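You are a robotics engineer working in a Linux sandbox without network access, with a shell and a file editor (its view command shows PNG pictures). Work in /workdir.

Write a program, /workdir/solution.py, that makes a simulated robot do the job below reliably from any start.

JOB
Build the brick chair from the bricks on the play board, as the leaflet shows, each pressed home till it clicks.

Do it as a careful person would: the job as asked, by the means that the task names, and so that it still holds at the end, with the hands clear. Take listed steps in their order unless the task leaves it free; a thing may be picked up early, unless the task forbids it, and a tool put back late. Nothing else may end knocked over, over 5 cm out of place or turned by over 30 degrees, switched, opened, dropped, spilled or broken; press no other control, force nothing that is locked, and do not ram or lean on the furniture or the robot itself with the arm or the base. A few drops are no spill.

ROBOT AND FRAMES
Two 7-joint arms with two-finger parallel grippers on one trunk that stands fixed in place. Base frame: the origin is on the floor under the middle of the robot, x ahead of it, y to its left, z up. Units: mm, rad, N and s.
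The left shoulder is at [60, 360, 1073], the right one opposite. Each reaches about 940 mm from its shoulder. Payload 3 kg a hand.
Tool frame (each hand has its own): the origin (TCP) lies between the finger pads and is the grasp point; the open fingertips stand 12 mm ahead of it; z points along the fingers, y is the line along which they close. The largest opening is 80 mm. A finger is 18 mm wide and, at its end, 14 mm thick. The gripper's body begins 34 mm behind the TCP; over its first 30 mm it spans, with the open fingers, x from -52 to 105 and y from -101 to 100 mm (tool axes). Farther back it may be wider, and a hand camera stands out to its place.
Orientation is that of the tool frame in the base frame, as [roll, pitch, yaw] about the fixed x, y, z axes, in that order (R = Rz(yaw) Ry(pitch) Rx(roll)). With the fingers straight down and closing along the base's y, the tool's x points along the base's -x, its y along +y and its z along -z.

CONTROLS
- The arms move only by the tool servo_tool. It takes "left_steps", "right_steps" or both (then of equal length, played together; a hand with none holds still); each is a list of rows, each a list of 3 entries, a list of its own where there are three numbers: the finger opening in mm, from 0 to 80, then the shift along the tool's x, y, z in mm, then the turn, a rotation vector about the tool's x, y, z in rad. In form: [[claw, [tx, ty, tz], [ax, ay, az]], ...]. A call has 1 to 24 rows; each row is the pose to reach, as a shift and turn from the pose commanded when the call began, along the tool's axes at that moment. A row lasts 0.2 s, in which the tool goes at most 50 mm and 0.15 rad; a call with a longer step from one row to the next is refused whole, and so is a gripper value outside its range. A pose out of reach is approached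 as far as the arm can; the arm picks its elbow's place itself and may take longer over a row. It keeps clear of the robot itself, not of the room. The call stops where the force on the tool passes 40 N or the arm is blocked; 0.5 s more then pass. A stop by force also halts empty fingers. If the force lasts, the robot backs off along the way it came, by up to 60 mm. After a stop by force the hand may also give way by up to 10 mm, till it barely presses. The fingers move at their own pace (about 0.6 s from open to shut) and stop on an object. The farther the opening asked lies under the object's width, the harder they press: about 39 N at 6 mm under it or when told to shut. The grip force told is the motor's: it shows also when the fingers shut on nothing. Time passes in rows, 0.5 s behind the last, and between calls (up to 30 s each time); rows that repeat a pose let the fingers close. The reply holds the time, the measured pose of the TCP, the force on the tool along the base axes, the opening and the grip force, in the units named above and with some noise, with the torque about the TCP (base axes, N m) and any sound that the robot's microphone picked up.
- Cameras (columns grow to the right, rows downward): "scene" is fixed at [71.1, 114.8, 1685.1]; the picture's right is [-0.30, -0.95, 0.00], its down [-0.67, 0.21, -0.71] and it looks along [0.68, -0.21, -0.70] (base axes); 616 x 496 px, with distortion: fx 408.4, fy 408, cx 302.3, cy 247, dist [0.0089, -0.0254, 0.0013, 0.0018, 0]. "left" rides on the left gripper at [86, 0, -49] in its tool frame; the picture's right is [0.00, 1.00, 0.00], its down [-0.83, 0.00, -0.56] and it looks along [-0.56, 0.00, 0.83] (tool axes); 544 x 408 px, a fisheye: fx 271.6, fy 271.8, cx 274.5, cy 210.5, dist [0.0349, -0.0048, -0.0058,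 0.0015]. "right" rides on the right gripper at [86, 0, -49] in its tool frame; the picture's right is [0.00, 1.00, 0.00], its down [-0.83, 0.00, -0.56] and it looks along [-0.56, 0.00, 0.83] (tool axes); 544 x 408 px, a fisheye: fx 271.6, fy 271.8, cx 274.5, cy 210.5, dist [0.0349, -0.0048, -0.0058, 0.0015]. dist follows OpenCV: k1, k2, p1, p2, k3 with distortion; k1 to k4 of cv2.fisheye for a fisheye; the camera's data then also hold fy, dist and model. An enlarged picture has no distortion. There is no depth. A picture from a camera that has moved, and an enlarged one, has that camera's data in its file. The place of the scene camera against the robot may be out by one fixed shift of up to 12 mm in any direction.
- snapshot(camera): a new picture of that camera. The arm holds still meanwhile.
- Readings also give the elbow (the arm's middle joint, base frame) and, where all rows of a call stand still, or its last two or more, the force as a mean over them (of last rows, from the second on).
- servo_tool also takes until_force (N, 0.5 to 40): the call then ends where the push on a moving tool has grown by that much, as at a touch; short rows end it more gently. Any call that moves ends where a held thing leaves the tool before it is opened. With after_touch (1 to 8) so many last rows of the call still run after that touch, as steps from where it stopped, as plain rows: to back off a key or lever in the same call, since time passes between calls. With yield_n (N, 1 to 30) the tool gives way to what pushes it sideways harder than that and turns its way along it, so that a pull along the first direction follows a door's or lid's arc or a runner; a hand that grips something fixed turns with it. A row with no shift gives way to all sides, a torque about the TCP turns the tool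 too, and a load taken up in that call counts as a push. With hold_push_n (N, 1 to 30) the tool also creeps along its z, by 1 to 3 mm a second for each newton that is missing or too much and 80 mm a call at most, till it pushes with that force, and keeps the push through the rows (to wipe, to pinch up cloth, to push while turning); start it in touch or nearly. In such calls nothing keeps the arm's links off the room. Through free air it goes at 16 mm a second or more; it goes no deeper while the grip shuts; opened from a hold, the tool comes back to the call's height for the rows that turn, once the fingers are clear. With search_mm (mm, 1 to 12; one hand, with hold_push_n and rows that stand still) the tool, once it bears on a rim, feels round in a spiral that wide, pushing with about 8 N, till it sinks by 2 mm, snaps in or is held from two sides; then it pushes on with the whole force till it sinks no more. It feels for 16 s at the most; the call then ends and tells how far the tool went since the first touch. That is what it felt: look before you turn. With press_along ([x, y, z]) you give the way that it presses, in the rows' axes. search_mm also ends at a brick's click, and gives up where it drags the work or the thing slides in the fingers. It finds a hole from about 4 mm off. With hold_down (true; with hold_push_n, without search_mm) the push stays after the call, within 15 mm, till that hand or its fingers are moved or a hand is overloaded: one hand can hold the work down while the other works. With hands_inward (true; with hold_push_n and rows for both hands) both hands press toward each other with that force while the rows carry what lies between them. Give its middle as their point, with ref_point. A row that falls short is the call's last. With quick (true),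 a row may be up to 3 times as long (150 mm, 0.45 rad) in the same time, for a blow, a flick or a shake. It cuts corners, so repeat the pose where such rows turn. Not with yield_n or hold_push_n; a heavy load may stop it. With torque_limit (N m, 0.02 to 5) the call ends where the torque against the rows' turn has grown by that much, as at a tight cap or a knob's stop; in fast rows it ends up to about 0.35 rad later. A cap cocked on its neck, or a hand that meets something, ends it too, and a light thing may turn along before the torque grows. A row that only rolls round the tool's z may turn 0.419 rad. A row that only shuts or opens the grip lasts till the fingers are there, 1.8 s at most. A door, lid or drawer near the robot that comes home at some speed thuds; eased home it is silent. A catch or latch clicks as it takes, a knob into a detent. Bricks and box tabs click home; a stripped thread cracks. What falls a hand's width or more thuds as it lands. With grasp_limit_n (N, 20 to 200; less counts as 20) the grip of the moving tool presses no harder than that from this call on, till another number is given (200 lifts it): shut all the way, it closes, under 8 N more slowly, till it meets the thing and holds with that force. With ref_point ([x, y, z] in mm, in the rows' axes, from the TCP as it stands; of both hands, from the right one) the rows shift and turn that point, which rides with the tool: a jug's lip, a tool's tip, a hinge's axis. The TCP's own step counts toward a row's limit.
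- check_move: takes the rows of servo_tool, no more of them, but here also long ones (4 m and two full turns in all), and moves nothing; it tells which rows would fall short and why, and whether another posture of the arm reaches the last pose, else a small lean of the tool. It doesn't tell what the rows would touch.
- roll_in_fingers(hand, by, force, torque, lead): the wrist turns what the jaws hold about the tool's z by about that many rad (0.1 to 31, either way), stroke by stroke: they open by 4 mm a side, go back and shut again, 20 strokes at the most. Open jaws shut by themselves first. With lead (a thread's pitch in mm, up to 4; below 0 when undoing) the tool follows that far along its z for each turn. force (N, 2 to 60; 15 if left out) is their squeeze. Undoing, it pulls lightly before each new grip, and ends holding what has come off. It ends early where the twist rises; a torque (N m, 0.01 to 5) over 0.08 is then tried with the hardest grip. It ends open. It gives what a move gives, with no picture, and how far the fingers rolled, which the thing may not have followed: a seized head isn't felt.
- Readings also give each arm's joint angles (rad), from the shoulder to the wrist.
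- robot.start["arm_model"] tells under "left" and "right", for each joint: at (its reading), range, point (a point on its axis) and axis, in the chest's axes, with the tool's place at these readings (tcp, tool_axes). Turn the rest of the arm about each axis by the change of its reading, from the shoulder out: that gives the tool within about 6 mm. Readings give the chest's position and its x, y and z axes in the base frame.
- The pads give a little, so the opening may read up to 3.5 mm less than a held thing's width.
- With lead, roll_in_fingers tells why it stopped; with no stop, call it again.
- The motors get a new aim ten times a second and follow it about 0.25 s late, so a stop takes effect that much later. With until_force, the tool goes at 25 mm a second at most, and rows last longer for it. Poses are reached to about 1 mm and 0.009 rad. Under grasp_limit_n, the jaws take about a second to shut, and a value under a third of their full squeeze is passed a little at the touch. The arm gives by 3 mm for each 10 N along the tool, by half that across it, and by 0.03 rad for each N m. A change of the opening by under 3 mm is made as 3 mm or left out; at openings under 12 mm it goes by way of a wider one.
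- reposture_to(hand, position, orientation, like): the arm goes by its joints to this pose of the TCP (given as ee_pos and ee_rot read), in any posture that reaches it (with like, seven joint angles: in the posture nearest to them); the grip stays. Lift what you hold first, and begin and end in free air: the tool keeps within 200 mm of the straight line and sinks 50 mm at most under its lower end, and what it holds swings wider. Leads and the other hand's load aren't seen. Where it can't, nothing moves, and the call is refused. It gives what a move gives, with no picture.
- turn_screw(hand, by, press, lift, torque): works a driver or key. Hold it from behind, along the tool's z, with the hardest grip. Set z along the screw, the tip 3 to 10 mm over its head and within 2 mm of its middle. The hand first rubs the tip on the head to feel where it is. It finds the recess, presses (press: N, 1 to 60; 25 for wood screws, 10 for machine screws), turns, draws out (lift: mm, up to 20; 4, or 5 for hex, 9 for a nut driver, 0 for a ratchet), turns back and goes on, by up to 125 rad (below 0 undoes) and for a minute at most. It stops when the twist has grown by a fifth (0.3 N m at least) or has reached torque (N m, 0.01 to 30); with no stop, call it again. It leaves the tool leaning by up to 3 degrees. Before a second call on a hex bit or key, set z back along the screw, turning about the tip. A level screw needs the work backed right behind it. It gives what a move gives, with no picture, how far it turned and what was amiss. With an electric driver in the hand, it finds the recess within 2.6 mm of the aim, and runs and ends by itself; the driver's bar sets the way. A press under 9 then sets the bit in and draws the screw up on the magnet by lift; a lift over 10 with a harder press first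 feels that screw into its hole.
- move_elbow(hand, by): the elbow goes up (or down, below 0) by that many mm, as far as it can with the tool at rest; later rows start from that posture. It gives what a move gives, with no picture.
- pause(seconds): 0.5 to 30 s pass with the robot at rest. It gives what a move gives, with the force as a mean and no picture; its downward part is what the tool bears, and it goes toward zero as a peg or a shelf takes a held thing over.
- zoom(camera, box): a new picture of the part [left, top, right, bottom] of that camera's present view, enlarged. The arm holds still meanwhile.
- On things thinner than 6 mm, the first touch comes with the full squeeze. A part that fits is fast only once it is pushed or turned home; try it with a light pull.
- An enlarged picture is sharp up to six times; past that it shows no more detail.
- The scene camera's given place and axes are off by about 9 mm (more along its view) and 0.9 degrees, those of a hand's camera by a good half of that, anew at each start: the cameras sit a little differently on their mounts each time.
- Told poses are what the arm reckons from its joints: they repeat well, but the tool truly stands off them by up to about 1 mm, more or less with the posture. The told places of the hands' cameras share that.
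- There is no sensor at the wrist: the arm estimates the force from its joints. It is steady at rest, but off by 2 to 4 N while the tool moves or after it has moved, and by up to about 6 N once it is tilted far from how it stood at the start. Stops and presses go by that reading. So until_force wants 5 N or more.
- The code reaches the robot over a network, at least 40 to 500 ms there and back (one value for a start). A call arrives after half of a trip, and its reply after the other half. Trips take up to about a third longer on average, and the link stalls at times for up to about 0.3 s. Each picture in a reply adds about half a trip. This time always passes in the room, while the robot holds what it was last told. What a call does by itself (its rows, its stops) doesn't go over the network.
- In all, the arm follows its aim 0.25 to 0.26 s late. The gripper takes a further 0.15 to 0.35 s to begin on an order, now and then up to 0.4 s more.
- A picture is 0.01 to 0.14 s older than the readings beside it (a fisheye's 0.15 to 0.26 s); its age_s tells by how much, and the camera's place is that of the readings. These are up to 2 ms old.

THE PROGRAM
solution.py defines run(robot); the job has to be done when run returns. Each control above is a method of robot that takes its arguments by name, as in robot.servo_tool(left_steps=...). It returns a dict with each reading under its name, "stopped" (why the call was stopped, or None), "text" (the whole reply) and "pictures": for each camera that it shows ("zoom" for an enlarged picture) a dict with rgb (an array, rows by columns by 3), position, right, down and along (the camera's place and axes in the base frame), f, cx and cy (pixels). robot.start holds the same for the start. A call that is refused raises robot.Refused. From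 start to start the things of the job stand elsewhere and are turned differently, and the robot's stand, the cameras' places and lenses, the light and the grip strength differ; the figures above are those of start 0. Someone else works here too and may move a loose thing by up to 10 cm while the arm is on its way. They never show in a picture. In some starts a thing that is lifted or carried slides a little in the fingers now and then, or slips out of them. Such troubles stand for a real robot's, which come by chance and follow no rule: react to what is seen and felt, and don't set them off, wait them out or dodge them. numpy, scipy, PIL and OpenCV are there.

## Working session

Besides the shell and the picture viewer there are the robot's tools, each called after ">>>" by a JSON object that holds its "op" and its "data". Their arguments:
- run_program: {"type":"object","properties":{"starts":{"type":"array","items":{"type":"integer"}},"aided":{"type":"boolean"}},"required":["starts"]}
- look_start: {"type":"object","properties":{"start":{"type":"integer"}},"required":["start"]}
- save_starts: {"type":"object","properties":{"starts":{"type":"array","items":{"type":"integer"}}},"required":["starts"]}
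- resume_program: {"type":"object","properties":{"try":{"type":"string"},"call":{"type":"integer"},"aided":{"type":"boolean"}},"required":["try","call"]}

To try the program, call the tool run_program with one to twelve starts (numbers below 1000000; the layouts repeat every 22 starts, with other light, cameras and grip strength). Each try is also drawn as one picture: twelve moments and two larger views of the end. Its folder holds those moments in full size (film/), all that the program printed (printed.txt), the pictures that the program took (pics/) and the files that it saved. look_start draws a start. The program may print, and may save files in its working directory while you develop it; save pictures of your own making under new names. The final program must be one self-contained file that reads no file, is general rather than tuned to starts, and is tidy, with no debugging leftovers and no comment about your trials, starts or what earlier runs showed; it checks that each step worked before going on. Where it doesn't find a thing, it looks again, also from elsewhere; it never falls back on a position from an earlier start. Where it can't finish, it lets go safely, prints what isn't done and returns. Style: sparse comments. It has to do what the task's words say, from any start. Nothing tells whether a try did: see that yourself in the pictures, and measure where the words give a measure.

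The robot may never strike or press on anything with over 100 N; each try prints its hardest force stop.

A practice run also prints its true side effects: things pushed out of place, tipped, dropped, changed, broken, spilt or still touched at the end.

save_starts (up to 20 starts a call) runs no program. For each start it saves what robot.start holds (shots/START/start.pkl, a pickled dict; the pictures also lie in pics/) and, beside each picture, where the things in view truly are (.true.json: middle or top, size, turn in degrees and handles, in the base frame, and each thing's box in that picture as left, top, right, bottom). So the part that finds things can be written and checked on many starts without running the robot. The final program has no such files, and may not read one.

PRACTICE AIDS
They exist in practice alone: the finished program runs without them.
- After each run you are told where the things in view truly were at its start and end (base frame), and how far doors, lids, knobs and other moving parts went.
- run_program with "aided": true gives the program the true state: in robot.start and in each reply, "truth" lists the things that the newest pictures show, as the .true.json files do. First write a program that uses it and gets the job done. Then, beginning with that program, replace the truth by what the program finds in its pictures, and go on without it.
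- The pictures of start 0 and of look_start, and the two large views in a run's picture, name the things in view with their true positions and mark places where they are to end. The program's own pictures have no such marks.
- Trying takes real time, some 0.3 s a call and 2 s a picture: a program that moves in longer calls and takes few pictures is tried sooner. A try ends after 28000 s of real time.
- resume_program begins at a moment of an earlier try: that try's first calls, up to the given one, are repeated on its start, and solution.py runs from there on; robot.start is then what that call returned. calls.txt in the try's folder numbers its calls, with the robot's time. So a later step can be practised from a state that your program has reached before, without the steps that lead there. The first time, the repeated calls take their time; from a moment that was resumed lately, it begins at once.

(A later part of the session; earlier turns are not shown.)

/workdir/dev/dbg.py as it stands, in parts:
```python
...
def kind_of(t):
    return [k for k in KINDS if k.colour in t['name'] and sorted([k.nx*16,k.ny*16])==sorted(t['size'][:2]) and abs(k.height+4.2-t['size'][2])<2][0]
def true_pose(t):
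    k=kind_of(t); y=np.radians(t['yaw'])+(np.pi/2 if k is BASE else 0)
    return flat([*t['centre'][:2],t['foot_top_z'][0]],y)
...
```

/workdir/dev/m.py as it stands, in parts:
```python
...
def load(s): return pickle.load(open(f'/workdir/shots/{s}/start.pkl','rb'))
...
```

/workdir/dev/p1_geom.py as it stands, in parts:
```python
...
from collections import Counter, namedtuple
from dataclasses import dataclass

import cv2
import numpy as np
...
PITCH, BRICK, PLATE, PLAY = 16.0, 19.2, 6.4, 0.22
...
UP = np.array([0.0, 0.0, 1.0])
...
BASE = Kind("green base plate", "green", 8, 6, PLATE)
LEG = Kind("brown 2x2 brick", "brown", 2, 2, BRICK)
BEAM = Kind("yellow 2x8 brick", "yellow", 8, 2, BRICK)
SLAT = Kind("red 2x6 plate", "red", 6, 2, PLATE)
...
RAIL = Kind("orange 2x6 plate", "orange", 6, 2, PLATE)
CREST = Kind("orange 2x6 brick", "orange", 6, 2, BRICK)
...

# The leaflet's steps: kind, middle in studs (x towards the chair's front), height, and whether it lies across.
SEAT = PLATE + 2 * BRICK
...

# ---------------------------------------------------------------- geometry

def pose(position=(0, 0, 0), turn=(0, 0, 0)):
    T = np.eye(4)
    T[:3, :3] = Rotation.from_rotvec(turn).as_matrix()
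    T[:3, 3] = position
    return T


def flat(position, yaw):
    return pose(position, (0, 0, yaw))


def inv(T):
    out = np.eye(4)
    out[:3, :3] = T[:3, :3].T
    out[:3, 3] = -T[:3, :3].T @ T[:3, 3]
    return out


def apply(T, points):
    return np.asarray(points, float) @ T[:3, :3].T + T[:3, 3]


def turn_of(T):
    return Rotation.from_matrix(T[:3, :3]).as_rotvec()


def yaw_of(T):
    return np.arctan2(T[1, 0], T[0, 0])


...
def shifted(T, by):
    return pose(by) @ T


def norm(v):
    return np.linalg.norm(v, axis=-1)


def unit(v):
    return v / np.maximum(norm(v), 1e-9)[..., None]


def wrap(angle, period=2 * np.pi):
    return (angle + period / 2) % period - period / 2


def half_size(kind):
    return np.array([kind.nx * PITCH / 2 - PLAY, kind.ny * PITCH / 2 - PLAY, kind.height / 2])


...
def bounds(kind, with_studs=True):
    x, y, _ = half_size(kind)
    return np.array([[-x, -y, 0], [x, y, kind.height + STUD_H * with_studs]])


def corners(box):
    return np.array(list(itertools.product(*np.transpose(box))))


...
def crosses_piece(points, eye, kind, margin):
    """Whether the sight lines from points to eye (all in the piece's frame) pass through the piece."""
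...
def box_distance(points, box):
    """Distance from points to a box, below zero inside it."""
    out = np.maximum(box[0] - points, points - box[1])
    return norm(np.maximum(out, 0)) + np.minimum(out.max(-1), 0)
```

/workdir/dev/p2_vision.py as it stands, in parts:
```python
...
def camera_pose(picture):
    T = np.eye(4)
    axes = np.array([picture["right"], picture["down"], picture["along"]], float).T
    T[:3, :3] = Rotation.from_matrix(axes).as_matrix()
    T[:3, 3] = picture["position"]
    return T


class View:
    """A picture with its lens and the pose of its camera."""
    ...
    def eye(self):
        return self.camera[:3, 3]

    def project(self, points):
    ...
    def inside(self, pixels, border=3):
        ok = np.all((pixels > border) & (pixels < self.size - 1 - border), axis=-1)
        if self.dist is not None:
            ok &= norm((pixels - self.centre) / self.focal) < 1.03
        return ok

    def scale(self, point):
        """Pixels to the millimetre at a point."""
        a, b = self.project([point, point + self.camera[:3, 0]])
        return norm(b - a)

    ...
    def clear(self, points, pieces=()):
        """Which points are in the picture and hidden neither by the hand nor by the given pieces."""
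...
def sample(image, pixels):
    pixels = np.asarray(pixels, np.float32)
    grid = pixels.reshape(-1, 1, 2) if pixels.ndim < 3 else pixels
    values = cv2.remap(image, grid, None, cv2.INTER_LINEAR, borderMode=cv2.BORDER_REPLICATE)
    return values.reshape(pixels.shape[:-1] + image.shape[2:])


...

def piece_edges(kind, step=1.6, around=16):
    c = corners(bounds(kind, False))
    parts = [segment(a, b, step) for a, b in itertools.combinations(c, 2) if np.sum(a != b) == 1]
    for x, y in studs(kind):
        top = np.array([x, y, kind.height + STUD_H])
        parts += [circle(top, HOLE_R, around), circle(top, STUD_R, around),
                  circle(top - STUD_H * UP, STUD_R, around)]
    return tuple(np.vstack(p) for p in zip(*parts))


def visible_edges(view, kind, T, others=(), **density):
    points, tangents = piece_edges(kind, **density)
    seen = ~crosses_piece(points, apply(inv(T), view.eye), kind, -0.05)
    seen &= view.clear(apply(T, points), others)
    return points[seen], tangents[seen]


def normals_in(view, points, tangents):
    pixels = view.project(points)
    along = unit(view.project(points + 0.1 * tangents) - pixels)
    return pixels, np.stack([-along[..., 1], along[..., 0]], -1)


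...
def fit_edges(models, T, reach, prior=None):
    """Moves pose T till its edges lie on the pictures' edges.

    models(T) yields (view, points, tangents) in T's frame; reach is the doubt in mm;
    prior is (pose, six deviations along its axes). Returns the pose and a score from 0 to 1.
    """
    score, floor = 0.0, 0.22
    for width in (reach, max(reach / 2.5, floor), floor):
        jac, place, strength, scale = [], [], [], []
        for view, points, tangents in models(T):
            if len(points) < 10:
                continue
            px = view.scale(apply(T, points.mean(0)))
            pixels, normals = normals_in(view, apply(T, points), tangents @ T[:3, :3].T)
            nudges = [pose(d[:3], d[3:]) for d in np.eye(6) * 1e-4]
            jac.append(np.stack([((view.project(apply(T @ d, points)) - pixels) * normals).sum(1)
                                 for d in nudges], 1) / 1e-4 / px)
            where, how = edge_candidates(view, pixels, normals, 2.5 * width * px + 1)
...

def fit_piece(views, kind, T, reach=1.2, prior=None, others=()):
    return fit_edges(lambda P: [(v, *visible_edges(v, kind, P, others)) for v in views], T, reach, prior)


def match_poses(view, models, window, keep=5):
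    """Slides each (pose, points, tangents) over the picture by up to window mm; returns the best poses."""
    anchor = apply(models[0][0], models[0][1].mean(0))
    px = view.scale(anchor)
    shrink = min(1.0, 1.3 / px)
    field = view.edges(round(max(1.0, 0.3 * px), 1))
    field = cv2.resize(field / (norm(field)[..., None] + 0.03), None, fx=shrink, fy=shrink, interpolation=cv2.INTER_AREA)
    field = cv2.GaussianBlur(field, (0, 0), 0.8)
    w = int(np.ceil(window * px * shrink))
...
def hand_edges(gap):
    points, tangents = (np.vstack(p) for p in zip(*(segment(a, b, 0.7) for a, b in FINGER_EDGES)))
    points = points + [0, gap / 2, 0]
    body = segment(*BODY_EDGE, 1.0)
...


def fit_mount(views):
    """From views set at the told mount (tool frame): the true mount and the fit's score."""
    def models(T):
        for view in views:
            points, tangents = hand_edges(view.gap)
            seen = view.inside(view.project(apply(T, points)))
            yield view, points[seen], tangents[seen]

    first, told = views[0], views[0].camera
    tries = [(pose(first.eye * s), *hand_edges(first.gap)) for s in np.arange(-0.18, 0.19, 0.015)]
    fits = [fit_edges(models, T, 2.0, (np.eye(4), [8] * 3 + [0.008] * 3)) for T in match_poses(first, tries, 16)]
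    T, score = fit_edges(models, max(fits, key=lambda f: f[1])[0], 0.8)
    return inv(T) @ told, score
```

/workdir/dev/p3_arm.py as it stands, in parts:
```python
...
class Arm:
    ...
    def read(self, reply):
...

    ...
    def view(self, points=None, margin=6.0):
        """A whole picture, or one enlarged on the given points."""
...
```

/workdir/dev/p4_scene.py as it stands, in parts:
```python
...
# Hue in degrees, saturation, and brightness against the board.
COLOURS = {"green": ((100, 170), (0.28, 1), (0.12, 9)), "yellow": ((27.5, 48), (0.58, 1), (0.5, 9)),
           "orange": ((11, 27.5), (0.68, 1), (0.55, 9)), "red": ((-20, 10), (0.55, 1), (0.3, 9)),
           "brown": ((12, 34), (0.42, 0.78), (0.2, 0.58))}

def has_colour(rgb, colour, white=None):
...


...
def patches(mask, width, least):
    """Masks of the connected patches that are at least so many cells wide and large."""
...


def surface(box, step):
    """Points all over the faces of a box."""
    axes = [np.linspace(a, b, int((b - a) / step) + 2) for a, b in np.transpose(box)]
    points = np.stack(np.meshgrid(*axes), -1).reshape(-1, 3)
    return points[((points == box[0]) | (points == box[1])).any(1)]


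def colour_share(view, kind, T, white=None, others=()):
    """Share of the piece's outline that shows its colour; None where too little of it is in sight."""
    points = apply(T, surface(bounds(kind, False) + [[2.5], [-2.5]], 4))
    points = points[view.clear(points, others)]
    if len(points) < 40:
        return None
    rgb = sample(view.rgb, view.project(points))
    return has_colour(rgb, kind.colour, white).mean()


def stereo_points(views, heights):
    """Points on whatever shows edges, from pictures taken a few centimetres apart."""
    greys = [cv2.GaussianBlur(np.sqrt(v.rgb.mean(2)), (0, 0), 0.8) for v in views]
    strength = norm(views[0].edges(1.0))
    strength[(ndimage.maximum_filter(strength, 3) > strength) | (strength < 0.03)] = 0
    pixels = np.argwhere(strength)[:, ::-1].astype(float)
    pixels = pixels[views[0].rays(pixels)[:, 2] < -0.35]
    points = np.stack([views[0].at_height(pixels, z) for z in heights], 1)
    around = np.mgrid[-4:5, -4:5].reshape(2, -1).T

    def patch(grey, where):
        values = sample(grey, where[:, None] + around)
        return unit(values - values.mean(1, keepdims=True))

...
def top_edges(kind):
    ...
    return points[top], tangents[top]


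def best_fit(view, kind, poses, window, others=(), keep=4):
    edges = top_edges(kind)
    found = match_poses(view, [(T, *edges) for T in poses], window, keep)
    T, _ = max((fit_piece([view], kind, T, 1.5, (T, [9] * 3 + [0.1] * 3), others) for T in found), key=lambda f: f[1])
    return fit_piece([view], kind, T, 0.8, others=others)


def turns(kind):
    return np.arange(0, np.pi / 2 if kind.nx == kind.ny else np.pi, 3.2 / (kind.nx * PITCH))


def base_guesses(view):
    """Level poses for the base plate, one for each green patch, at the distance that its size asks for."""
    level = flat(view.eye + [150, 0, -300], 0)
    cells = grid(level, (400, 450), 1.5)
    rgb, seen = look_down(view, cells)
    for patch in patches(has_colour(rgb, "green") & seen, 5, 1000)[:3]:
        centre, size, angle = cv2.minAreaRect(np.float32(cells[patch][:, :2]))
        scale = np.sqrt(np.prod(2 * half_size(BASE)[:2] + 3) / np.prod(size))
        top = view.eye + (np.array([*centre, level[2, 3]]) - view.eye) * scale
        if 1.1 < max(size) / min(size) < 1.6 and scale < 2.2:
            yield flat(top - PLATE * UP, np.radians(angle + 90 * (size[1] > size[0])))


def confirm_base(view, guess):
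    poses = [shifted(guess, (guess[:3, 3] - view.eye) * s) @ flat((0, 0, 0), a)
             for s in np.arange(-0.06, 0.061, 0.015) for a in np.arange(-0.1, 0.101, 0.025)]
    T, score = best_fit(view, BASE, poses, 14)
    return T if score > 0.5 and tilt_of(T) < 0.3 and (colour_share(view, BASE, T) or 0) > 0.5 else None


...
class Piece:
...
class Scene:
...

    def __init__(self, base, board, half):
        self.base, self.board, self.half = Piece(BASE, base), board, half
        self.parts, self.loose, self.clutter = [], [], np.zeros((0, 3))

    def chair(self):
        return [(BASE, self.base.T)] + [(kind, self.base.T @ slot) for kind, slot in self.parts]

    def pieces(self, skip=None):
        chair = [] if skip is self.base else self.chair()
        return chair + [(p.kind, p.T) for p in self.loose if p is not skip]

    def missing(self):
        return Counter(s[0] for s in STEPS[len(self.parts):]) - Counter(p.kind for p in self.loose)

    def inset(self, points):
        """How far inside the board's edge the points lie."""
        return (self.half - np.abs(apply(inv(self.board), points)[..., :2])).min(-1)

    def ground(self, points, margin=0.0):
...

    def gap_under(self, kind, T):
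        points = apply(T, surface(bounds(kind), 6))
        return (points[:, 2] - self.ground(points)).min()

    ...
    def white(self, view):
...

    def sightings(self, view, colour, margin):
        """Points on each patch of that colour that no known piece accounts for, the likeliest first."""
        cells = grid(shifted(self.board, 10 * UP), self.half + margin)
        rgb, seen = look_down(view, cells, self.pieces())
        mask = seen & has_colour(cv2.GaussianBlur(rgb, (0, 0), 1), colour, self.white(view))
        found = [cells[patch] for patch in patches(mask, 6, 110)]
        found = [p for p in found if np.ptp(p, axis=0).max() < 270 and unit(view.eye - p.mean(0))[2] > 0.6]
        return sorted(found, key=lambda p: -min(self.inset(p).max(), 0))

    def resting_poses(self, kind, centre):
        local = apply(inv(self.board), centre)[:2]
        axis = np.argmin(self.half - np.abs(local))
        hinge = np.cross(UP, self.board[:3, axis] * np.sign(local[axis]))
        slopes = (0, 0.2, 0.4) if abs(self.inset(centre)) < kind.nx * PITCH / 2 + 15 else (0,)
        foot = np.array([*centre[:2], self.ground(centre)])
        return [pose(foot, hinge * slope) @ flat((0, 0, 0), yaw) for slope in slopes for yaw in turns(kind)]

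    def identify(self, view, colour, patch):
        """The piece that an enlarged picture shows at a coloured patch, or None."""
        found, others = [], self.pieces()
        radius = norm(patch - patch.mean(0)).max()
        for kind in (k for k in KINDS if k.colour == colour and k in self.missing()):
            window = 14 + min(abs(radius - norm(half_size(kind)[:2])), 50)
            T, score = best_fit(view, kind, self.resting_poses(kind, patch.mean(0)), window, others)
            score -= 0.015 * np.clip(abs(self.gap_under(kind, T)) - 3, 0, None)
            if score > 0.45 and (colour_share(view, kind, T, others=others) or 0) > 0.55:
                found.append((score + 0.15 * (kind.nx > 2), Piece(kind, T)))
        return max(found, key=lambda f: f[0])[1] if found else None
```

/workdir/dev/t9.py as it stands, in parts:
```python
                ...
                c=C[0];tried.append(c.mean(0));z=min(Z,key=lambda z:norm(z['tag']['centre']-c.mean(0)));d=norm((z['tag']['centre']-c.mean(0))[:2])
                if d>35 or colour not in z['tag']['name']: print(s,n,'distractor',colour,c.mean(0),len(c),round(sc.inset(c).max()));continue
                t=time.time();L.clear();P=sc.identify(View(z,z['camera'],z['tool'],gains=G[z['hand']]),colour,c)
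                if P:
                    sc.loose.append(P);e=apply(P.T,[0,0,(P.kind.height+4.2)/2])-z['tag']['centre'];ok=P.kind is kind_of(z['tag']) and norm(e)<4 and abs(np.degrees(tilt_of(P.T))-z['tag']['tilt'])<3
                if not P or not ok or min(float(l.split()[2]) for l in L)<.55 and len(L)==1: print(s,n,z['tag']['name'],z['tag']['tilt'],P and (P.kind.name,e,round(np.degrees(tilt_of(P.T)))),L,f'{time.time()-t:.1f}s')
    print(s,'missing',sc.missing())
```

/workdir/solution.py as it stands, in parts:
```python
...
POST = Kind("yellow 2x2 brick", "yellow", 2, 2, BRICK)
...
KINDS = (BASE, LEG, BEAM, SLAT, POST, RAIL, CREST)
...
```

View /workdir/v/a.png

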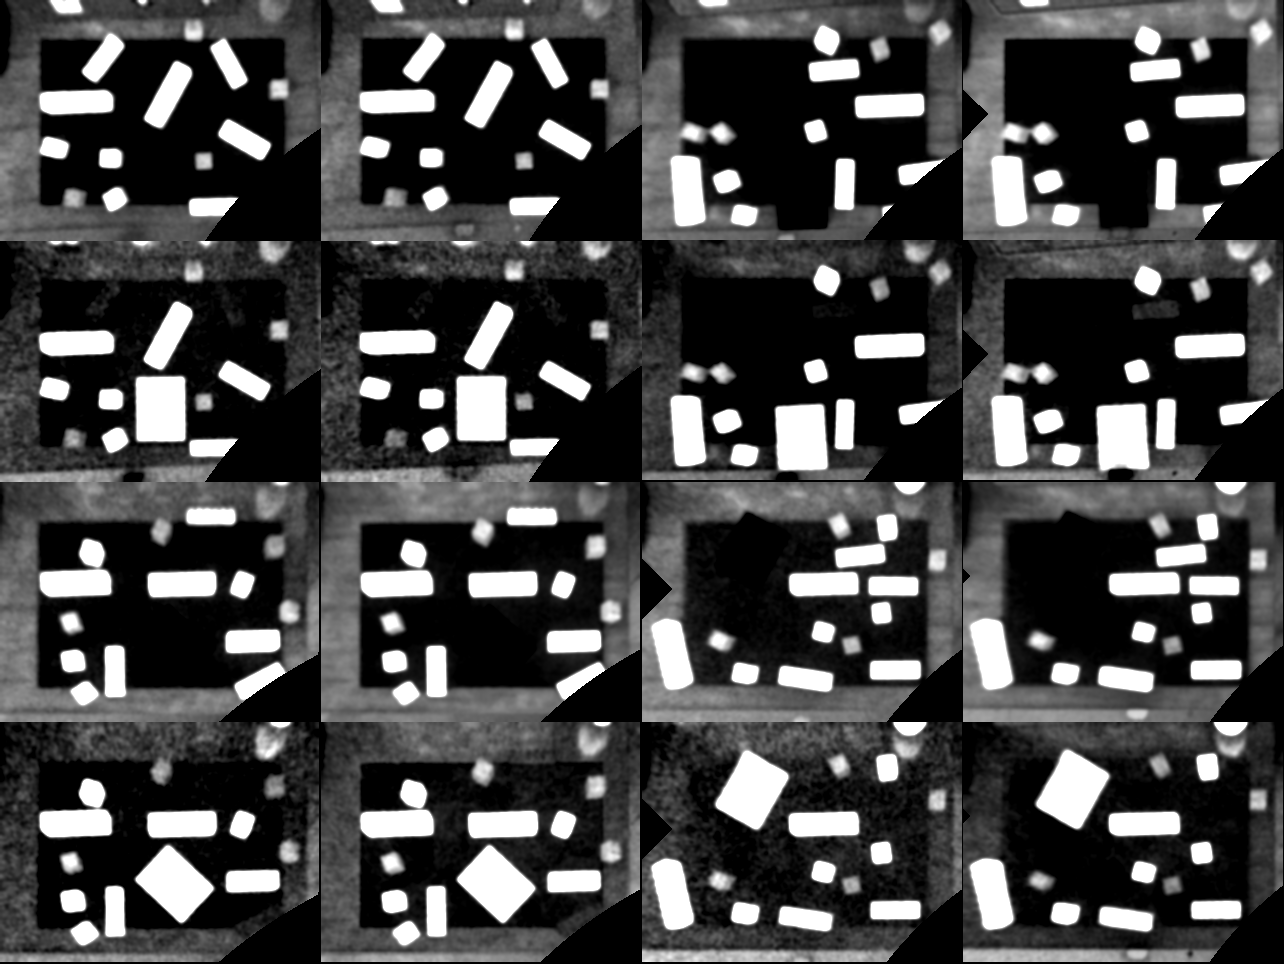

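```bash
cd /workdir/dev; python3 - <<'E'
s=open('p4_scene.py').read()
s=s.replace('''COLOURS = {"green": ((100, 170), (0.28, 1), (0.12, 9)), "yellow": ((27.5, 48), (0.58, 1), (0.5, 9)),
           "orange": ((11, 27.5), (0.68, 1), (0.55, 9)), "red": ((-20, 10), (0.55, 1), (0.3, 9)),
           "brown": ((12, 34), (0.42, 0.78), (0.2, 0.58))}''','''COLOURS = {"green": ((100, 170), (0.25, 1), (0.12, 9)), "yellow": ((27.5, 50), (0.45, 1), (0.5, 9)),
           "orange": ((11, 27.5), (0.63, 1), (0.55, 9)), "red": ((-20, 10), (0.5, 1), (0.3, 9)),
           "brown": ((12, 32), (0.24, 0.75), (0.16, 0.62))}''')
a=s.index('        mask = seen & has_colour(cv2.GaussianBlur');b=s.index('    def resting_poses')
s=s[:a]+'''        rgb = cv2.GaussianBlur(rgb, (0, 0), 1.3) / self.white(view)
        mask = seen & has_colour(rgb, colour, 1.0)
        warmth = np.minimum(rgb @ np.float32([0.3, 0.7, -1]), 0.15)
        if colour == "brown":
            table = seen & (self.inset(cells) < 0) & (rgb.max(2) < 0.45)
            mask &= warmth > 0.025 + np.percentile(np.r_[warmth[table], 0], 70) * (self.inset(cells) < 8)
        found = [p for p in patches(mask, 6, 110)
                 if np.ptp(cells[p], axis=0).max() < 270 and unit(view.eye - cells[p].mean(0))[2] > 0.6]
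        return [cells[p] for p in sorted(found, key=lambda p: -min(self.inset(cells[p]).max(), 0) - 600 * warmth[p].mean())]

'''+s[b:]
s=s.replace('''    def resting_poses(self, kind, centre):''','''    def resting_poses(self, kind, centre, yaws):''').replace("for slope in slopes for yaw in turns(kind)]","for slope in slopes for yaw in yaws]")
a=s.index('        for kind in (k for k in KINDS');b=s.index('            score -= 0.015')
s=s[:a]+'''        centre, edges = patch.mean(0), top_edges(POST)
        squares = [(T, *edges) for T in self.resting_poses(POST, centre, np.arange(0, np.pi / 2, 0.07))]
        yaws = yaw_of(match_poses(view, squares, 14 + radius / 2, 1)[0]) + np.arange(-0.1, 0.101, 0.025)
        for kind in (k for k in KINDS[1:] if k.colour == colour):
            window = 14 + min(abs(radius - norm(half_size(kind)[:2])), 50)
            poses = self.resting_poses(kind, centre, np.r_[yaws, yaws + np.pi / 2] if kind.nx > 2 else yaws[::4])
            T, score = best_fit(view, kind, poses, window, others)
'''+s[b:]
s=s.replace("if score > 0.45 and (colour_share(view, kind, T, others=others) or 0) > 0.55:","if score > 0.5 and (colour_share(view, kind, T, others=others) or 0) > 0.45:")
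a=s.index('def turns(kind)');b=s.index('def base_guesses')
s=s[:a]+s[b:]
open('p4_scene.py','w').write(s)
s=open('t9.py').read()
s=s.replace("""                if d>35 or colour not in z['tag']['name']: print(s,n,'distractor',colour,c.mean(0),len(c),round(sc.inset(c).max()));continue""","""                if d>35 or colour not in z['tag']['name']:
                    tt=min(TT,key=lambda z:norm(z['centre']-c.mean(0)))
                    if norm(tt['centre']-c.mean(0))<25 and colour in tt['name']: sc.loose.append(Piece(kind_of(tt),true_pose(tt)))
                    else: print(s,n,'distractor',colour,c.mean(0),len(c),round(sc.inset(c).max()))
                    continue""").replace("<.55 and len(L)==1","<.65 and len(L)==1 or len(L)==2 and abs(float(L[0].split()[2])-float(L[1].split()[2]))<.25")
open('t9.py','w').write(s)
E
time OMP_NUM_THREADS=1 python3 t9.py
```

```text
7 0 yellow two-by-eight brick 0 ('yellow 2x8 brick', array([ 1.48,  0.58, -2.06]), 1) ['2x8 brick 0.80 gap -1.6 col 1.00', '2x2 brick 0.75 gap -2.9 col 1.00'] 0.3s
7 0 yellow two-by-two brick 0 ('yellow 2x2 brick', array([ 2.75, -0.17, -3.17]), 0) ['2x8 brick 0.42 gap -1.4 col 0.44', '2x2 brick 0.84 gap -2.5 col 1.00'] 0.8s
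7 0 yellow two-by-eight brick 0 ('yellow 2x8 brick', array([ 1.  , -0.47, -0.26]), 0) ['2x8 brick 0.81 gap 0.3 col 1.00', '2x2 brick 0.69 gap -1.6 col 1.00'] 0.3s
7 0 orange two-by-six brick 0 ('orange 2x6 brick', array([ 1.31, -0.59, -2.39]), 0) ['2x6 brick 0.88 gap -1.8 col 1.00', '2x6 plate 0.78 gap 9.5 col 0.99'] 0.4s
7 0 orange two-by-six building plate 28 ('orange 2x6 plate', array([ 0.79,  0.89, -0.44]), 27) ['2x6 brick 0.77 gap -15.6 col 0.99', '2x6 plate 0.79 gap -1.2 col 0.98'] 0.6s
7 missing Counter()
13 0 yellow two-by-eight brick 0 ('yellow 2x8 brick', array([ 1.22,  0.77, -0.06]), 0) ['2x8 brick 0.78 gap 0.5 col 0.99', '2x2 brick 0.71 gap -0.5 col 0.99'] 0.3s
13 0 yellow two-by-eight brick 0 ('yellow 2x8 brick', array([ 1.79, -0.73, -1.29]), 0) ['2x8 brick 0.84 gap -0.7 col 0.99', '2x2 brick 0.78 gap 8.0 col 1.00'] 0.4s
13 0 orange two-by-six brick 0 ('orange 2x6 brick', array([ 0.74,  0.5 , -0.38]), 0) ['2x6 brick 0.87 gap 0.3 col 1.00', '2x6 plate 0.79 gap 13.2 col 0.99'] 0.6s
13 0 orange two-by-six building plate 0 ('orange 2x6 plate', array([ 1.15, -0.76, -0.28]), 1) ['2x6 brick 0.71 gap -13.0 col 0.85', '2x6 plate 0.81 gap -0.7 col 0.93'] 0.6s
13 1 distractor red [474.42 -47.   798.6 ] 144 -3
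13 missing Counter()
15 0 yellow two-by-two brick 0 ('yellow 2x2 brick', array([ 3.04,  0.12, -2.95]), 0) ['2x8 brick 0.26 gap -4.3 col 0.42', '2x2 brick 0.85 gap -2.3 col 1.00'] 0.8s
15 0 yellow two-by-eight brick 0 ('yellow 2x8 brick', array([ 1.6 ,  0.  , -1.64]), 0) ['2x8 brick 0.74 gap -1.5 col 1.00', '2x2 brick 0.70 gap -1.2 col 1.00'] 0.4s
15 0 orange two-by-six brick 0 ('orange 2x6 brick', array([ 1.85,  1.54, -1.21]), 0) ['2x6 brick 0.85 gap -0.7 col 0.98', '2x6 plate 0.77 gap 12.5 col 1.00'] 0.5s
15 0 orange two-by-six building plate 0 ('orange 2x6 plate', array([ 2.03, -0.42, -0.8 ]), 0) ['2x6 brick 0.68 gap -13.4 col 0.83', '2x6 plate 0.79 gap -1.1 col 0.87'] 0.6s
15 missing Counter()
19 0 yellow two-by-eight brick 0 ('yellow 2x8 brick', array([ 0.55,  0.04, -2.36]), 0) ['2x8 brick 0.86 gap -1.8 col 0.99', '2x2 brick 0.80 gap -1.4 col 1.00'] 0.4s
19 0 orange two-by-six building plate 0 ('orange 2x6 plate', array([-0.35,  1.08,  0.52]), 1) ['2x6 brick 0.89 gap -12.8 col 0.99', '2x6 plate 0.90 gap -0.0 col 0.99'] 0.5s
19 0 orange two-by-six brick 0 ('orange 2x6 brick', array([ 0.71,  0.52, -1.56]), 0) ['2x6 brick 0.86 gap -1.1 col 0.97', '2x6 plate 0.76 gap 10.5 col 0.99'] 0.6s
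19 missing Counter()
real	0m45.029s
user	0m41.690s
sys	0m3.393s
```

```bash
cd /workdir/dev; python3 - <<'E'
s=open('p1_geom.py').read()
a=s.index("# The leaflet's steps");b=s.index("# ---------------------------------------------------------------- geometry")
s=s[:a]+'''# The leaflet's order: kind, its middle in studs (x towards the chair's front), its layer in plates, quarter turns.
LEAFLET = [(LEG, -3, -2, 1, 0), (LEG, -3, 2, 1, 0), (LEG, 3, -2, 1, 0), (LEG, 3, 2, 1, 0),
           (BEAM, 0, -2, 4, 0), (BEAM, 0, 2, 4, 0), (SLAT, 0, 0, 7, 1), (SLAT, 3, 0, 7, 1),
           (POST, -3, -2, 7, 0), (POST, -3, 2, 7, 0), (RAIL, -3, 0, 10, 1),
           (POST, -3, -2, 11, 0), (POST, -3, 2, 11, 0), (CREST, -3, 0, 14, 1)]


class Trouble(Exception):
    """A step did not go as planned."""


'''+s[b:]
s=s.replace("from dataclasses import dataclass\n","from dataclasses import dataclass\nfrom functools import lru_cache\n")
s+='''

def surface(box, step):
    """Points all over the faces of a box."""
    axes = [np.linspace(a, b, int((b - a) / step) + 2) for a, b in np.transpose(box)]
    points = np.stack(np.meshgrid(*axes), -1).reshape(-1, 3)
    return points[((points == box[0]) | (points == box[1])).any(1)]


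@lru_cache(None)
def skin(kind):
    return surface(bounds(kind), 6)


def skins(pieces):
    return np.vstack([apply(T, skin(kind)) for kind, T in pieces] + [np.zeros((0, 3))])


def placed(parts, T):
    return [(kind, T @ slot) for kind, slot in parts]


def symmetries(kind):
    return [flat((0, 0, 0), k * np.pi / 2) for k in range(0, 4, 1 if kind.nx == kind.ny else 2)]


CHAIR = [(BASE, np.eye(4))] + [(kind, flat((x * PITCH, y * PITCH, layer * PLATE), quarter * np.pi / 2))
                               for kind, x, y, layer, quarter in LEAFLET]
'''
open('p1_geom.py','w').write(s)

s=open('p2_vision.py').read()
s=s.replace("def piece_edges(kind, step=1.6, around=16):","@lru_cache(None)\ndef piece_edges(kind, step=1.6, around=16):")
a=s.index("def visible_edges");b=s.index("def normals_in")
s=s[:a]+'''def visible_edges(view, parts, T, others=()):
    """Points and tangents, in T's frame, of the edges that show on parts joined as one body."""
    found = []
    for k, (kind, slot) in enumerate(parts):
        points, tangents = piece_edges(kind)
        seen = np.flatnonzero(~crosses_piece(points, apply(inv(T @ slot), view.eye), kind, -0.05))
        seen = seen[view.clear(apply(T @ slot, points[seen]), [*others, *placed(parts[:k] + parts[k + 1:], T)])]
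        found.append((apply(slot, points[seen]), tangents[seen] @ slot[:3, :3].T))
    return tuple(np.vstack(f) for f in zip(*found))


'''+s[b:]
a=s.index("def fit_piece");b=s.index("def match_poses")
s=s[:a]+'''def fit_body(view, parts, poses, window, others=(), edges=None, doubt=(9, 9, 9, 0.1, 0.1, 0.1)):
    """The pose of a body, sought within window mm of the given poses, and the fit's score."""
    edges = edges or visible_edges(view, parts, poses[0], others)
    if len(edges[0]) < 40:
        return poses[0], 0.0
    sparse = [e[::len(e) // 500 + 1] for e in edges]
    fits = []
    for T in match_poses(view, [(T, *sparse) for T in poses], window, 3):
        shown = visible_edges(view, parts, T, others)
        fits.append(fit_edges([(view, *shown)], T, 1.5, (T, doubt)) + (T,))
    T, _, guess = max(fits, key=lambda f: f[1])
    return fit_edges([(view, *visible_edges(view, parts, T, others))], T, 0.8, (guess, doubt))


'''+s[b:]
s=s.replace("models(T) yields (view, points, tangents) in T's frame","models lists (view, points, tangents) in T's frame").replace("for view, points, tangents in models(T):","for view, points, tangents in models:")
a=s.index("    def models(T):");b=s.index("    return inv(T) @ told, score")
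s=s[:a]+'''    def fit(T, *options):
        models = []
        for view in views:
            points, tangents = hand_edges(view.gap)
            seen = view.inside(view.project(apply(T, points)))
            models.append((view, points[seen], tangents[seen]))
        return fit_edges(models, T, *options)

    first, told = views[0], views[0].camera
    tries = [(pose(first.eye * s), *hand_edges(first.gap)) for s in np.arange(-0.18, 0.19, 0.015)]
    fits = [fit(T, 2.0, (np.eye(4), [8] * 3 + [0.008] * 3)) for T in match_poses(first, tries, 16)]
    T, score = fit(max(fits, key=lambda f: f[1])[0], 0.8)
'''+s[b:]
s=s.replace("""    pixels = np.asarray(pixels, np.float32)
    grid =""","""    pixels = np.asarray(pixels, np.float32)
    grid =""")
open('p2_vision.py','w').write(s)

s=open('p4_scene.py').read()
a=s.index("def surface(");b=s.index("def colour_share")
s=s[:a]+s[b:]
a=s.index("def best_fit(");b=s.index("def base_guesses")
s=s[:a]+'''def alone(kind):
    return [(kind, np.eye(4))]


'''+s[b:]
s=s.replace("best_fit(view, BASE, poses, 14)","fit_body(view, alone(BASE), poses, 14, edges=top_edges(BASE))")
s=s.replace("best_fit(view, kind, poses, window, others)","fit_body(view, alone(kind), poses, window, others, top_edges(kind))")
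a=s.index("    def __init__(self, base, board");b=s.index("    def inset")
s=s[:a]+'''    def __init__(self, base, board, half):
        self.base, self.board, self.half = Piece(BASE, base), board, half
        self.built, self.loose, self.clutter = 1, [], np.zeros((0, 3))

    def parts(self, piece):
        return CHAIR[:self.built] if piece is self.base else alone(piece.kind)

    def pieces(self, skip=None, built=None):
        chair = [] if skip is self.base else placed(CHAIR[:built or self.built], self.base.T)
        return chair + [(p.kind, p.T) for p in self.loose if p is not skip]

    def missing(self):
        return Counter(kind for kind, _ in CHAIR[self.built:]) - Counter(p.kind for p in self.loose)

'''+s[b:]
s=s.replace("apply(T, surface(bounds(kind), 6))","apply(T, skin(kind))")
open('p4_scene.py','w').write(s)
E
cat > p3_arm.py <<'E'


# ---------------------------------------------------------------- arms

DOWN = pose(turn=(0, np.pi, 0))
TIP = 11.8
WRIST_BACK, WRIST_SIDE, ARM_LENGTH = 207.0, 88.0, 719.0
ROWS = 24


def downward(position, yaw, lean=(0, 0, 0)):
    return pose(position, lean) @ flat((0, 0, 0), yaw) @ DOWN


def raised(T, height):
    return shifted(T, height * UP)


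def lean_of(tool):
    axis = np.cross(UP, -tool[..., :3, 2])
    return unit(axis) * np.arctan2(norm(axis), -tool[..., 2, 2])[..., None]


class Arm:
    def __init__(self, robot, side):
        self.robot, self.side = robot, side
        self.sign = 1 if side == "left" else -1
        start = robot.start
        self.shoulder = np.array(start["chest position"]) + start["arm_model"][side]["point"][0]
        self.read(start)
        self.aim, self.opening = self.tool, 80.0
        self.fisheye = start["pictures"][side]
        self.mount = inv(self.tool) @ camera_pose(self.fisheye)
        self.correction, self.calibrated = np.eye(4), False
        self.gains = np.ones(3)
        self.clicks = 0

    def read(self, reply):
        turn = Rotation.from_euler("xyz", reply[self.side + "_ee_rot"]).as_rotvec()
        self.tool = pose(reply[self.side + "_ee_pos"], turn)
        self.force = np.array(reply[self.side + "_force"], float)
        self.gap = reply[self.side + "_finger_gap"]

    def call(self, control, **arguments):
        reply = getattr(self.robot, control)(**arguments)
        if self.side + "_ee_pos" in reply:
            self.read(reply)
        self.clicks += "click" in str(reply.get("heard"))
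        return reply

    def rows(self, poses):
        steps = [inv(self.aim) @ T for T in poses]
        return {self.side + "_steps": [[float(self.opening), S[:3, 3].tolist(), turn_of(S).tolist()] for S in steps]}

    def play(self, poses, **options):
        """Runs through the poses; returns why it ended early, or None."""
        for k in range(0, len(poses), ROWS):
            part = poses[k:k + ROWS]
            reply = self.call("servo_tool", **self.rows(part), **options)
            stopped = reply["stopped"] or ("out of reach" if "out of reach" in reply["text"] else None)
            self.aim = self.tool if stopped or "hold_push_n" in options else part[-1]
            if stopped:
                return stopped

    def can_do(self, poses):
        sparse = poses[::-(len(poses) // ROWS + 1)][::-1]
        return not self.call("check_move", **self.rows(sparse)).get(self.side + " hand would fall short")

    def twist(self, tool):
        """Heading of the arm, and the hand's yaw against it, taken from the middle of the last joint's range."""
        out = tool[..., :3, 3] - self.shoulder
        heading = np.arctan2(out[..., 1], out[..., 0]) - self.sign * np.pi / 4
        yaw = np.arctan2(-tool[..., 1, 0] - tool[..., 0, 1], tool[..., 1, 1] - tool[..., 0, 0])
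        return heading, wrap(yaw - heading)

    def reach(self, tool):
        """Millimetres that the arm has to spare at these poses."""
        axis = tool[..., :3, 2]
        wrist = tool[..., :3, 3] - WRIST_BACK * axis - self.shoulder
        along = (wrist * axis).sum(-1)
        length = np.hypot(along, norm(wrist - along[..., None] * axis) - WRIST_SIDE)
        return np.minimum(ARM_LENGTH - length, 200 * (2.65 - np.abs(self.twist(tool)[1])))

    def path(self, waypoints, step=40.0, turn=0.125):
        poses = []
        for a, b in zip([self.aim, *waypoints], waypoints):
            lean_a, lean_b, yaw_a, yaw_b = lean_of(a), lean_of(b), sum(self.twist(a)), sum(self.twist(b))
            if abs(wrap(yaw_b - yaw_a)) < 0.2:
                yaw_b = yaw_a + wrap(yaw_b - yaw_a)
            n = int(max(norm(b[:3, 3] - a[:3, 3]) / step, (abs(yaw_b - yaw_a) + norm(lean_b - lean_a)) / turn)) + 1
            poses += [downward(a[:3, 3] + t * (b[:3, 3] - a[:3, 3]), yaw_a + t * (yaw_b - yaw_a),
                               lean_a + t * (lean_b - lean_a)) for t in np.arange(1, n + 1) / n]
        return poses

    def move(self, *waypoints, step=40.0, **options):
        poses = self.path(waypoints, step)
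        return self.play(poses + poses[-1:], **options)

    def miss(self, target):
        return target[:3, 3] - self.tool[:3, 3], turn_of(target @ inv(self.tool))

    def settle(self, target, within=0.6, tries=3):
        """Moves the aim till the measured pose is on the target."""
        for _ in range(tries):
            shift, turn = self.miss(target)
            if norm(shift * [1, 1, 0.4]) < within and norm(turn) < within / 60:
                break
            aim = pose(turn=0.7 * turn) @ self.aim
            aim[:3, 3] = self.aim[:3, 3] + 0.85 * shift
            self.move(aim)

    def open_to(self, opening):
        self.opening = opening
        self.play([self.aim])

    def view(self, points=None, margin=6.0):
        """A whole picture, or one enlarged on the given points."""
        if points is None:
            picture = self.fisheye = self.call("snapshot", camera=self.side)["pictures"][self.side]
        else:
            wide = View(self.fisheye, self.tool @ self.mount)
            pixels = np.clip(wide.project(points), 0, wide.size)
            centre = np.clip((pixels.min(0) + pixels.max(0)) / 2, 30, wide.size - 30)
            half = np.maximum(np.ptp(pixels, axis=0) / 2 + margin * wide.scale(np.mean(points, 0)), 30)
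            box = np.r_[np.maximum(centre - half, 0), np.minimum(centre + half, wide.size)]
            picture = self.call("zoom", camera=self.side, box=[int(v) for v in box])["pictures"]["zoom"]
        camera = camera_pose(picture) @ self.correction
        return View(picture, camera, camera @ inv(self.mount), self.gap, self.gains)

    def calibrate(self):
        """Finds where the camera truly sits from the look of the fingers."""
        self.call("pause", seconds=0.5)
        views = []
        for opening in (40, 0, 80):
            self.open_to(opening)
            views.append(self.view(apply(self.tool, hand_edges(self.gap)[0]), 5))
        told = inv(self.tool) @ views[-1].camera @ inv(self.correction)
        for view in views:
            view.camera = told
        mount, score = fit_mount(views)
        if score > 0.45:
            self.mount, self.correction, self.calibrated = mount, inv(told) @ mount, True
E
cat > p5_plan.py <<'E'


# ---------------------------------------------------------------- planning

WIDTH = 2 * half_size(LEG)[1]
HOVER = 50.0
# Gripper's body, camera, and wrist, for y >= 0 in the tool frame.
BODY = np.array([[[-52, -1, -75], [40, 101, -34]], [[40, -1, -95], [108, 50, -34]],
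                 [[-60, -1, -120], [60, 104, -75]], [[-75, -1, -290], [75, 75, -120]]], float)
UNDERSIDE = np.vstack([surface(box, 25) * [1, s, 1] for box in BODY[:2] for s in (1, -1)])

Grasp = namedtuple("Grasp", "cost arm piece tool opening direct")


def finger_boxes(opening):
    y = opening / 2
    return np.array([[[-9.5, y, -10], [9.5, y + 14, TIP]], [[-10.5, y + 3, -19], [10.5, y + 20, -10]],
                     [[-11, y + 9, -34], [11, y + 24, -19]]])


class Space:
    """Tells how much room the hand has among the given pieces and the scene's other things."""

    def __init__(self, scene, pieces):
        self.scene, self.points = scene, skins(pieces)

    def room(self, tool, opening, load=None):
        back = inv(tool)
        boxes = np.concatenate([finger_boxes(opening), BODY]).transpose(1, 0, 2)
        under = apply(tool, UNDERSIDE)
        room = (under[:, 2] - self.scene.ground(under, 20)).min() - 4
        for points, radius, margins in ((self.points, 170, [0.5] * 3 + [3] * 4), (self.scene.clutter, 380, 13)):
            near = apply(back, points[norm(points - tool[:3, 3]) < radius])
            if len(near):
                mirrored = np.c_[near[:, 0], np.abs(near[:, 1]), near[:, 2]]
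                room = min(room, (box_distance(mirrored[:, None], boxes) - margins).min())
                if load:
                    room = min(room, box_distance(apply(inv(load.T), near), bounds(load.kind)).min() - np.min(margins))
        return room

    def apart(self, pieces):
        """Least distance, seen from above, between these pieces and anything else near the table."""
        low = self.scene.clutter[self.scene.clutter[:, 2] < self.scene.board[2, 3] + 60]
        points = np.vstack([self.points, low, [1e6] * 3])
        return min(box_distance(apply(inv(T), points)[:, :2], bounds(kind)[:, :2]).min() for kind, T in pieces)


@lru_cache(None)
def grasp_table(kind):
    """Tool poses in a piece's frame, their costs, and which of them can press the piece home."""
    end = half_size(kind)[0] - 14
    rows = []
    for turn, lean, roll, skew, offset in itertools.product(
            symmetries(kind), (0, 0.15, -0.15, 0.3, -0.3, 0.45, -0.45, 0.6, -0.6, 0.75, -0.75),
            (0, 0.15, -0.15, 0.28, -0.28), (0, 0.3, -0.3), (0, end / 2, -end / 2, end, -end) if end > 9 else (0,)):
        lift = 6.5 - 4 * abs(lean) if kind.height > PLATE else 0.3
        anchor = pose((offset, 0, lift + 5 * np.cos(lean) + 9 * abs(np.sin(lean))), (0, 0, skew))
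        tool = turn @ anchor @ pose(turn=(roll, 0, 0)) @ pose(turn=(0, lean, 0)) @ DOWN @ pose((0, 0, 5 - TIP))
        cost = 30 * abs(lean) + 110 * abs(roll) + 130 * abs(skew) + 0.45 * abs(offset)
        rows.append((tool, cost, not (roll or skew or offset) and abs(lean) < 0.35))
    return tuple(np.array(column) for column in zip(*rows))


def fit_fingers(scene, piece, tool):
    """The tool centred on the piece and kept off the ground, with the width to span; None if it would not hold."""
    body = surface(bounds(piece.kind, False), 3)
    column = np.vstack([apply(raised(piece.T, -drop), body) for drop in (0, 6, 12)])
    for _ in range(2):
        local = apply(inv(tool), column)
        span = local[(np.abs(local[:, 0]) < 12) & (local[:, 2] < TIP + 1), 1]
        if not len(span):
            return None
        tool, width = tool @ pose((0, (span.min() + span.max()) / 2, 0)), np.ptp(span)
        tips = apply(tool, [(x, s * (width / 2 + y), TIP) for x in (-9, 9) for s in (1, -1) for y in (0, 19)])
        tool = raised(tool, max(0, (scene.ground(tips, 2) + 0.3 - tips[:, 2]).max()))
    local = apply(inv(tool) @ piece.T, body)
    local = local[np.abs(local[:, 0]) < 9]
    for side in (1, -1):
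        face = local[side * local[:, 1] > (side * local[:, 1]).max(initial=0) - 3.5]
        if TIP - face[:, 2].min(initial=99) < 3:
            return None
    return tool, width


def grasps(scene, arm, piece, space, direct=False):
    """Grasps that the arm has room and reach for, the cheapest first."""
    local, cost, plain = grasp_table(piece.kind)
    tools = piece.T @ local
    spare = arm.reach(tools)
    cost = cost + 20 * norm(lean_of(tools)) + 0.5 * np.maximum(25 - spare, 0) + 2 * np.abs(arm.twist(tools)[1])
    usable = (spare > 5) & (norm(lean_of(tools)) < 0.8) & (plain | (not direct))
    for k in [k for k in np.argsort(cost) if usable[k]][:500]:
        if space.room(raised(tools[k], 3), WIDTH + 6) < 0:
            continue
        tool, width = fit_fingers(scene, piece, tools[k]) or (None, 99)
        for slack in (7, 3):
            room = space.room(tool, width + 2 * slack) if width + 2 * slack < 80 else -1
            if room > 0:
                yield Grasp(cost[k] + 7 - slack + 3 * max(4 - room, 0), arm, piece, tool, width + 2 * slack, direct)
                break


def seatings(scene, arm, held, space, index):
    """Ways (cost, slot) in which the arm can press a held piece on as that part of the chair."""
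    found = []
    for turn in symmetries(held.kind):
        slot = CHAIR[index][1] @ turn
        tool = scene.base.T @ slot @ inv(held.T)
        spare = min(arm.reach(tool), arm.reach(raised(tool, HOVER)))
        room = space.room(tool, WIDTH + 3) if spare > 12 else -1
        if room > 0:
            found.append((0.3 * max(50 - spare, 0) + 2 * abs(arm.twist(tool)[1]) + 3 * max(1.5 - room, 0), slot))
    return sorted(found, key=lambda f: f[0])


def best_grasp(scene, arms, piece, index, built=None, only_direct=False):
    """The best grasp of a piece: if possible one that can go on to press it on as part index of the chair."""
    space = Space(scene, scene.pieces(piece, built))
    site = Space(scene, placed(CHAIR[:index], scene.base.T))
    found = []
    for arm in arms:
        for grasp in itertools.islice(grasps(scene, arm, piece, space, True), 6):
            ways = seatings(scene, arm, Piece(piece.kind, inv(grasp.tool) @ piece.T), site, index)
            found += [grasp._replace(cost=grasp.cost + cost) for cost, _ in ways[:1]]
    if not found and not only_direct:
        found = [g._replace(cost=g.cost + 60) for arm in arms for g in itertools.islice(grasps(scene, arm, piece, space), 6)]
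    return min(found, key=lambda g: g.cost, default=None)


def last_use(kind):
    return max(k for k, part in enumerate(CHAIR) if part[0] is kind)


def free_spot(scene, arm, arms, held, keep_out=()):
    """A pose on the board where the arm can lay the held piece so that it is easy to take again."""
    index = last_use(held.kind)
    now, later = Space(scene, scene.pieces()), Space(scene, scene.pieces() + list(keep_out))
    centres = grid(scene.board, scene.half - 25, 20).reshape(-1, 3)
    centres = centres[cKDTree(later.points[:, :2]).query(centres[:, :2])[0] > 24]
    spots = np.array([flat(c, yaw) for c in centres for yaw in np.arange(12) * np.pi / 6]).reshape(-1, 4, 4)
    tools = spots @ inv(held.T)
    spare = arm.reach(tools)
    upright = np.max([a.reach(spots @ turn @ raised(DOWN, 15)) for a in arms for turn in symmetries(BEAM)], axis=0)
    cost = (norm(tools[:, :3, 3] - arm.tool[:3, 3]) + 25 * np.abs(arm.twist(tools)[1] - arm.twist(arm.tool)[1])
            + 3 * np.maximum(40 - np.minimum(spare, upright), 0))
    order = [k for k in np.argsort(cost) if spare[k] > 8]
    for distance, direct in ((24, True), (12, True), (8, False)):
        for k in order:
            piece = Piece(held.kind, spots[k])
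            if (scene.inset(apply(piece.T, corners(bounds(piece.kind)))).min() > 8 and (upright[k] > 15 or not direct)
                    and later.apart([(piece.kind, piece.T)]) > distance and now.room(tools[k], WIDTH + 10) > 0
                    and (not direct or best_grasp(scene, arms, piece, index, index, True))):
                return piece.T
    raise Trouble("there is no free spot for the " + held.kind.name)


def route(scene, arm, goal, load=None):
    """Rows from the arm's pose to the goal that keep clear of everything, as low as can be."""
    space, opening = Space(scene, scene.pieces()), max(arm.gap, arm.opening)
    need = min(10, space.room(arm.aim, opening, load) - 1, space.room(goal, opening, load) - 1)

    def over(T, z):
        T = raised(T, z - T[2, 3])
        inward = unit((arm.shoulder - T[:3, 3]) * [1, 1, 0])
        return shifted(T, inward * np.clip(1.3 * (3 - arm.reach(T)), 0, 80))

    low = max(arm.aim[2, 3], goal[2, 3])
    middle_way = downward(arm.shoulder + [450, -arm.sign * 200, 0], 0)
    ways = [[goal]] + [[over(T, low + rise) for T in (arm.aim, *via, goal)] + [goal]
                       for via in ((), (middle_way,)) for rise in (0, 25, 50, 90, 140, 200, 280)]
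    for waypoints in ways:
        poses = arm.path(waypoints)
        if (arm.reach(np.array(poses)).min() > min(0, arm.reach(arm.aim))
                and all(space.room(T, opening, load) >= need for T in poses) and arm.can_do(poses)):
            return poses
    raise Trouble(f"the {arm.side} hand finds no free way")
E
```

```text
(no output)
```

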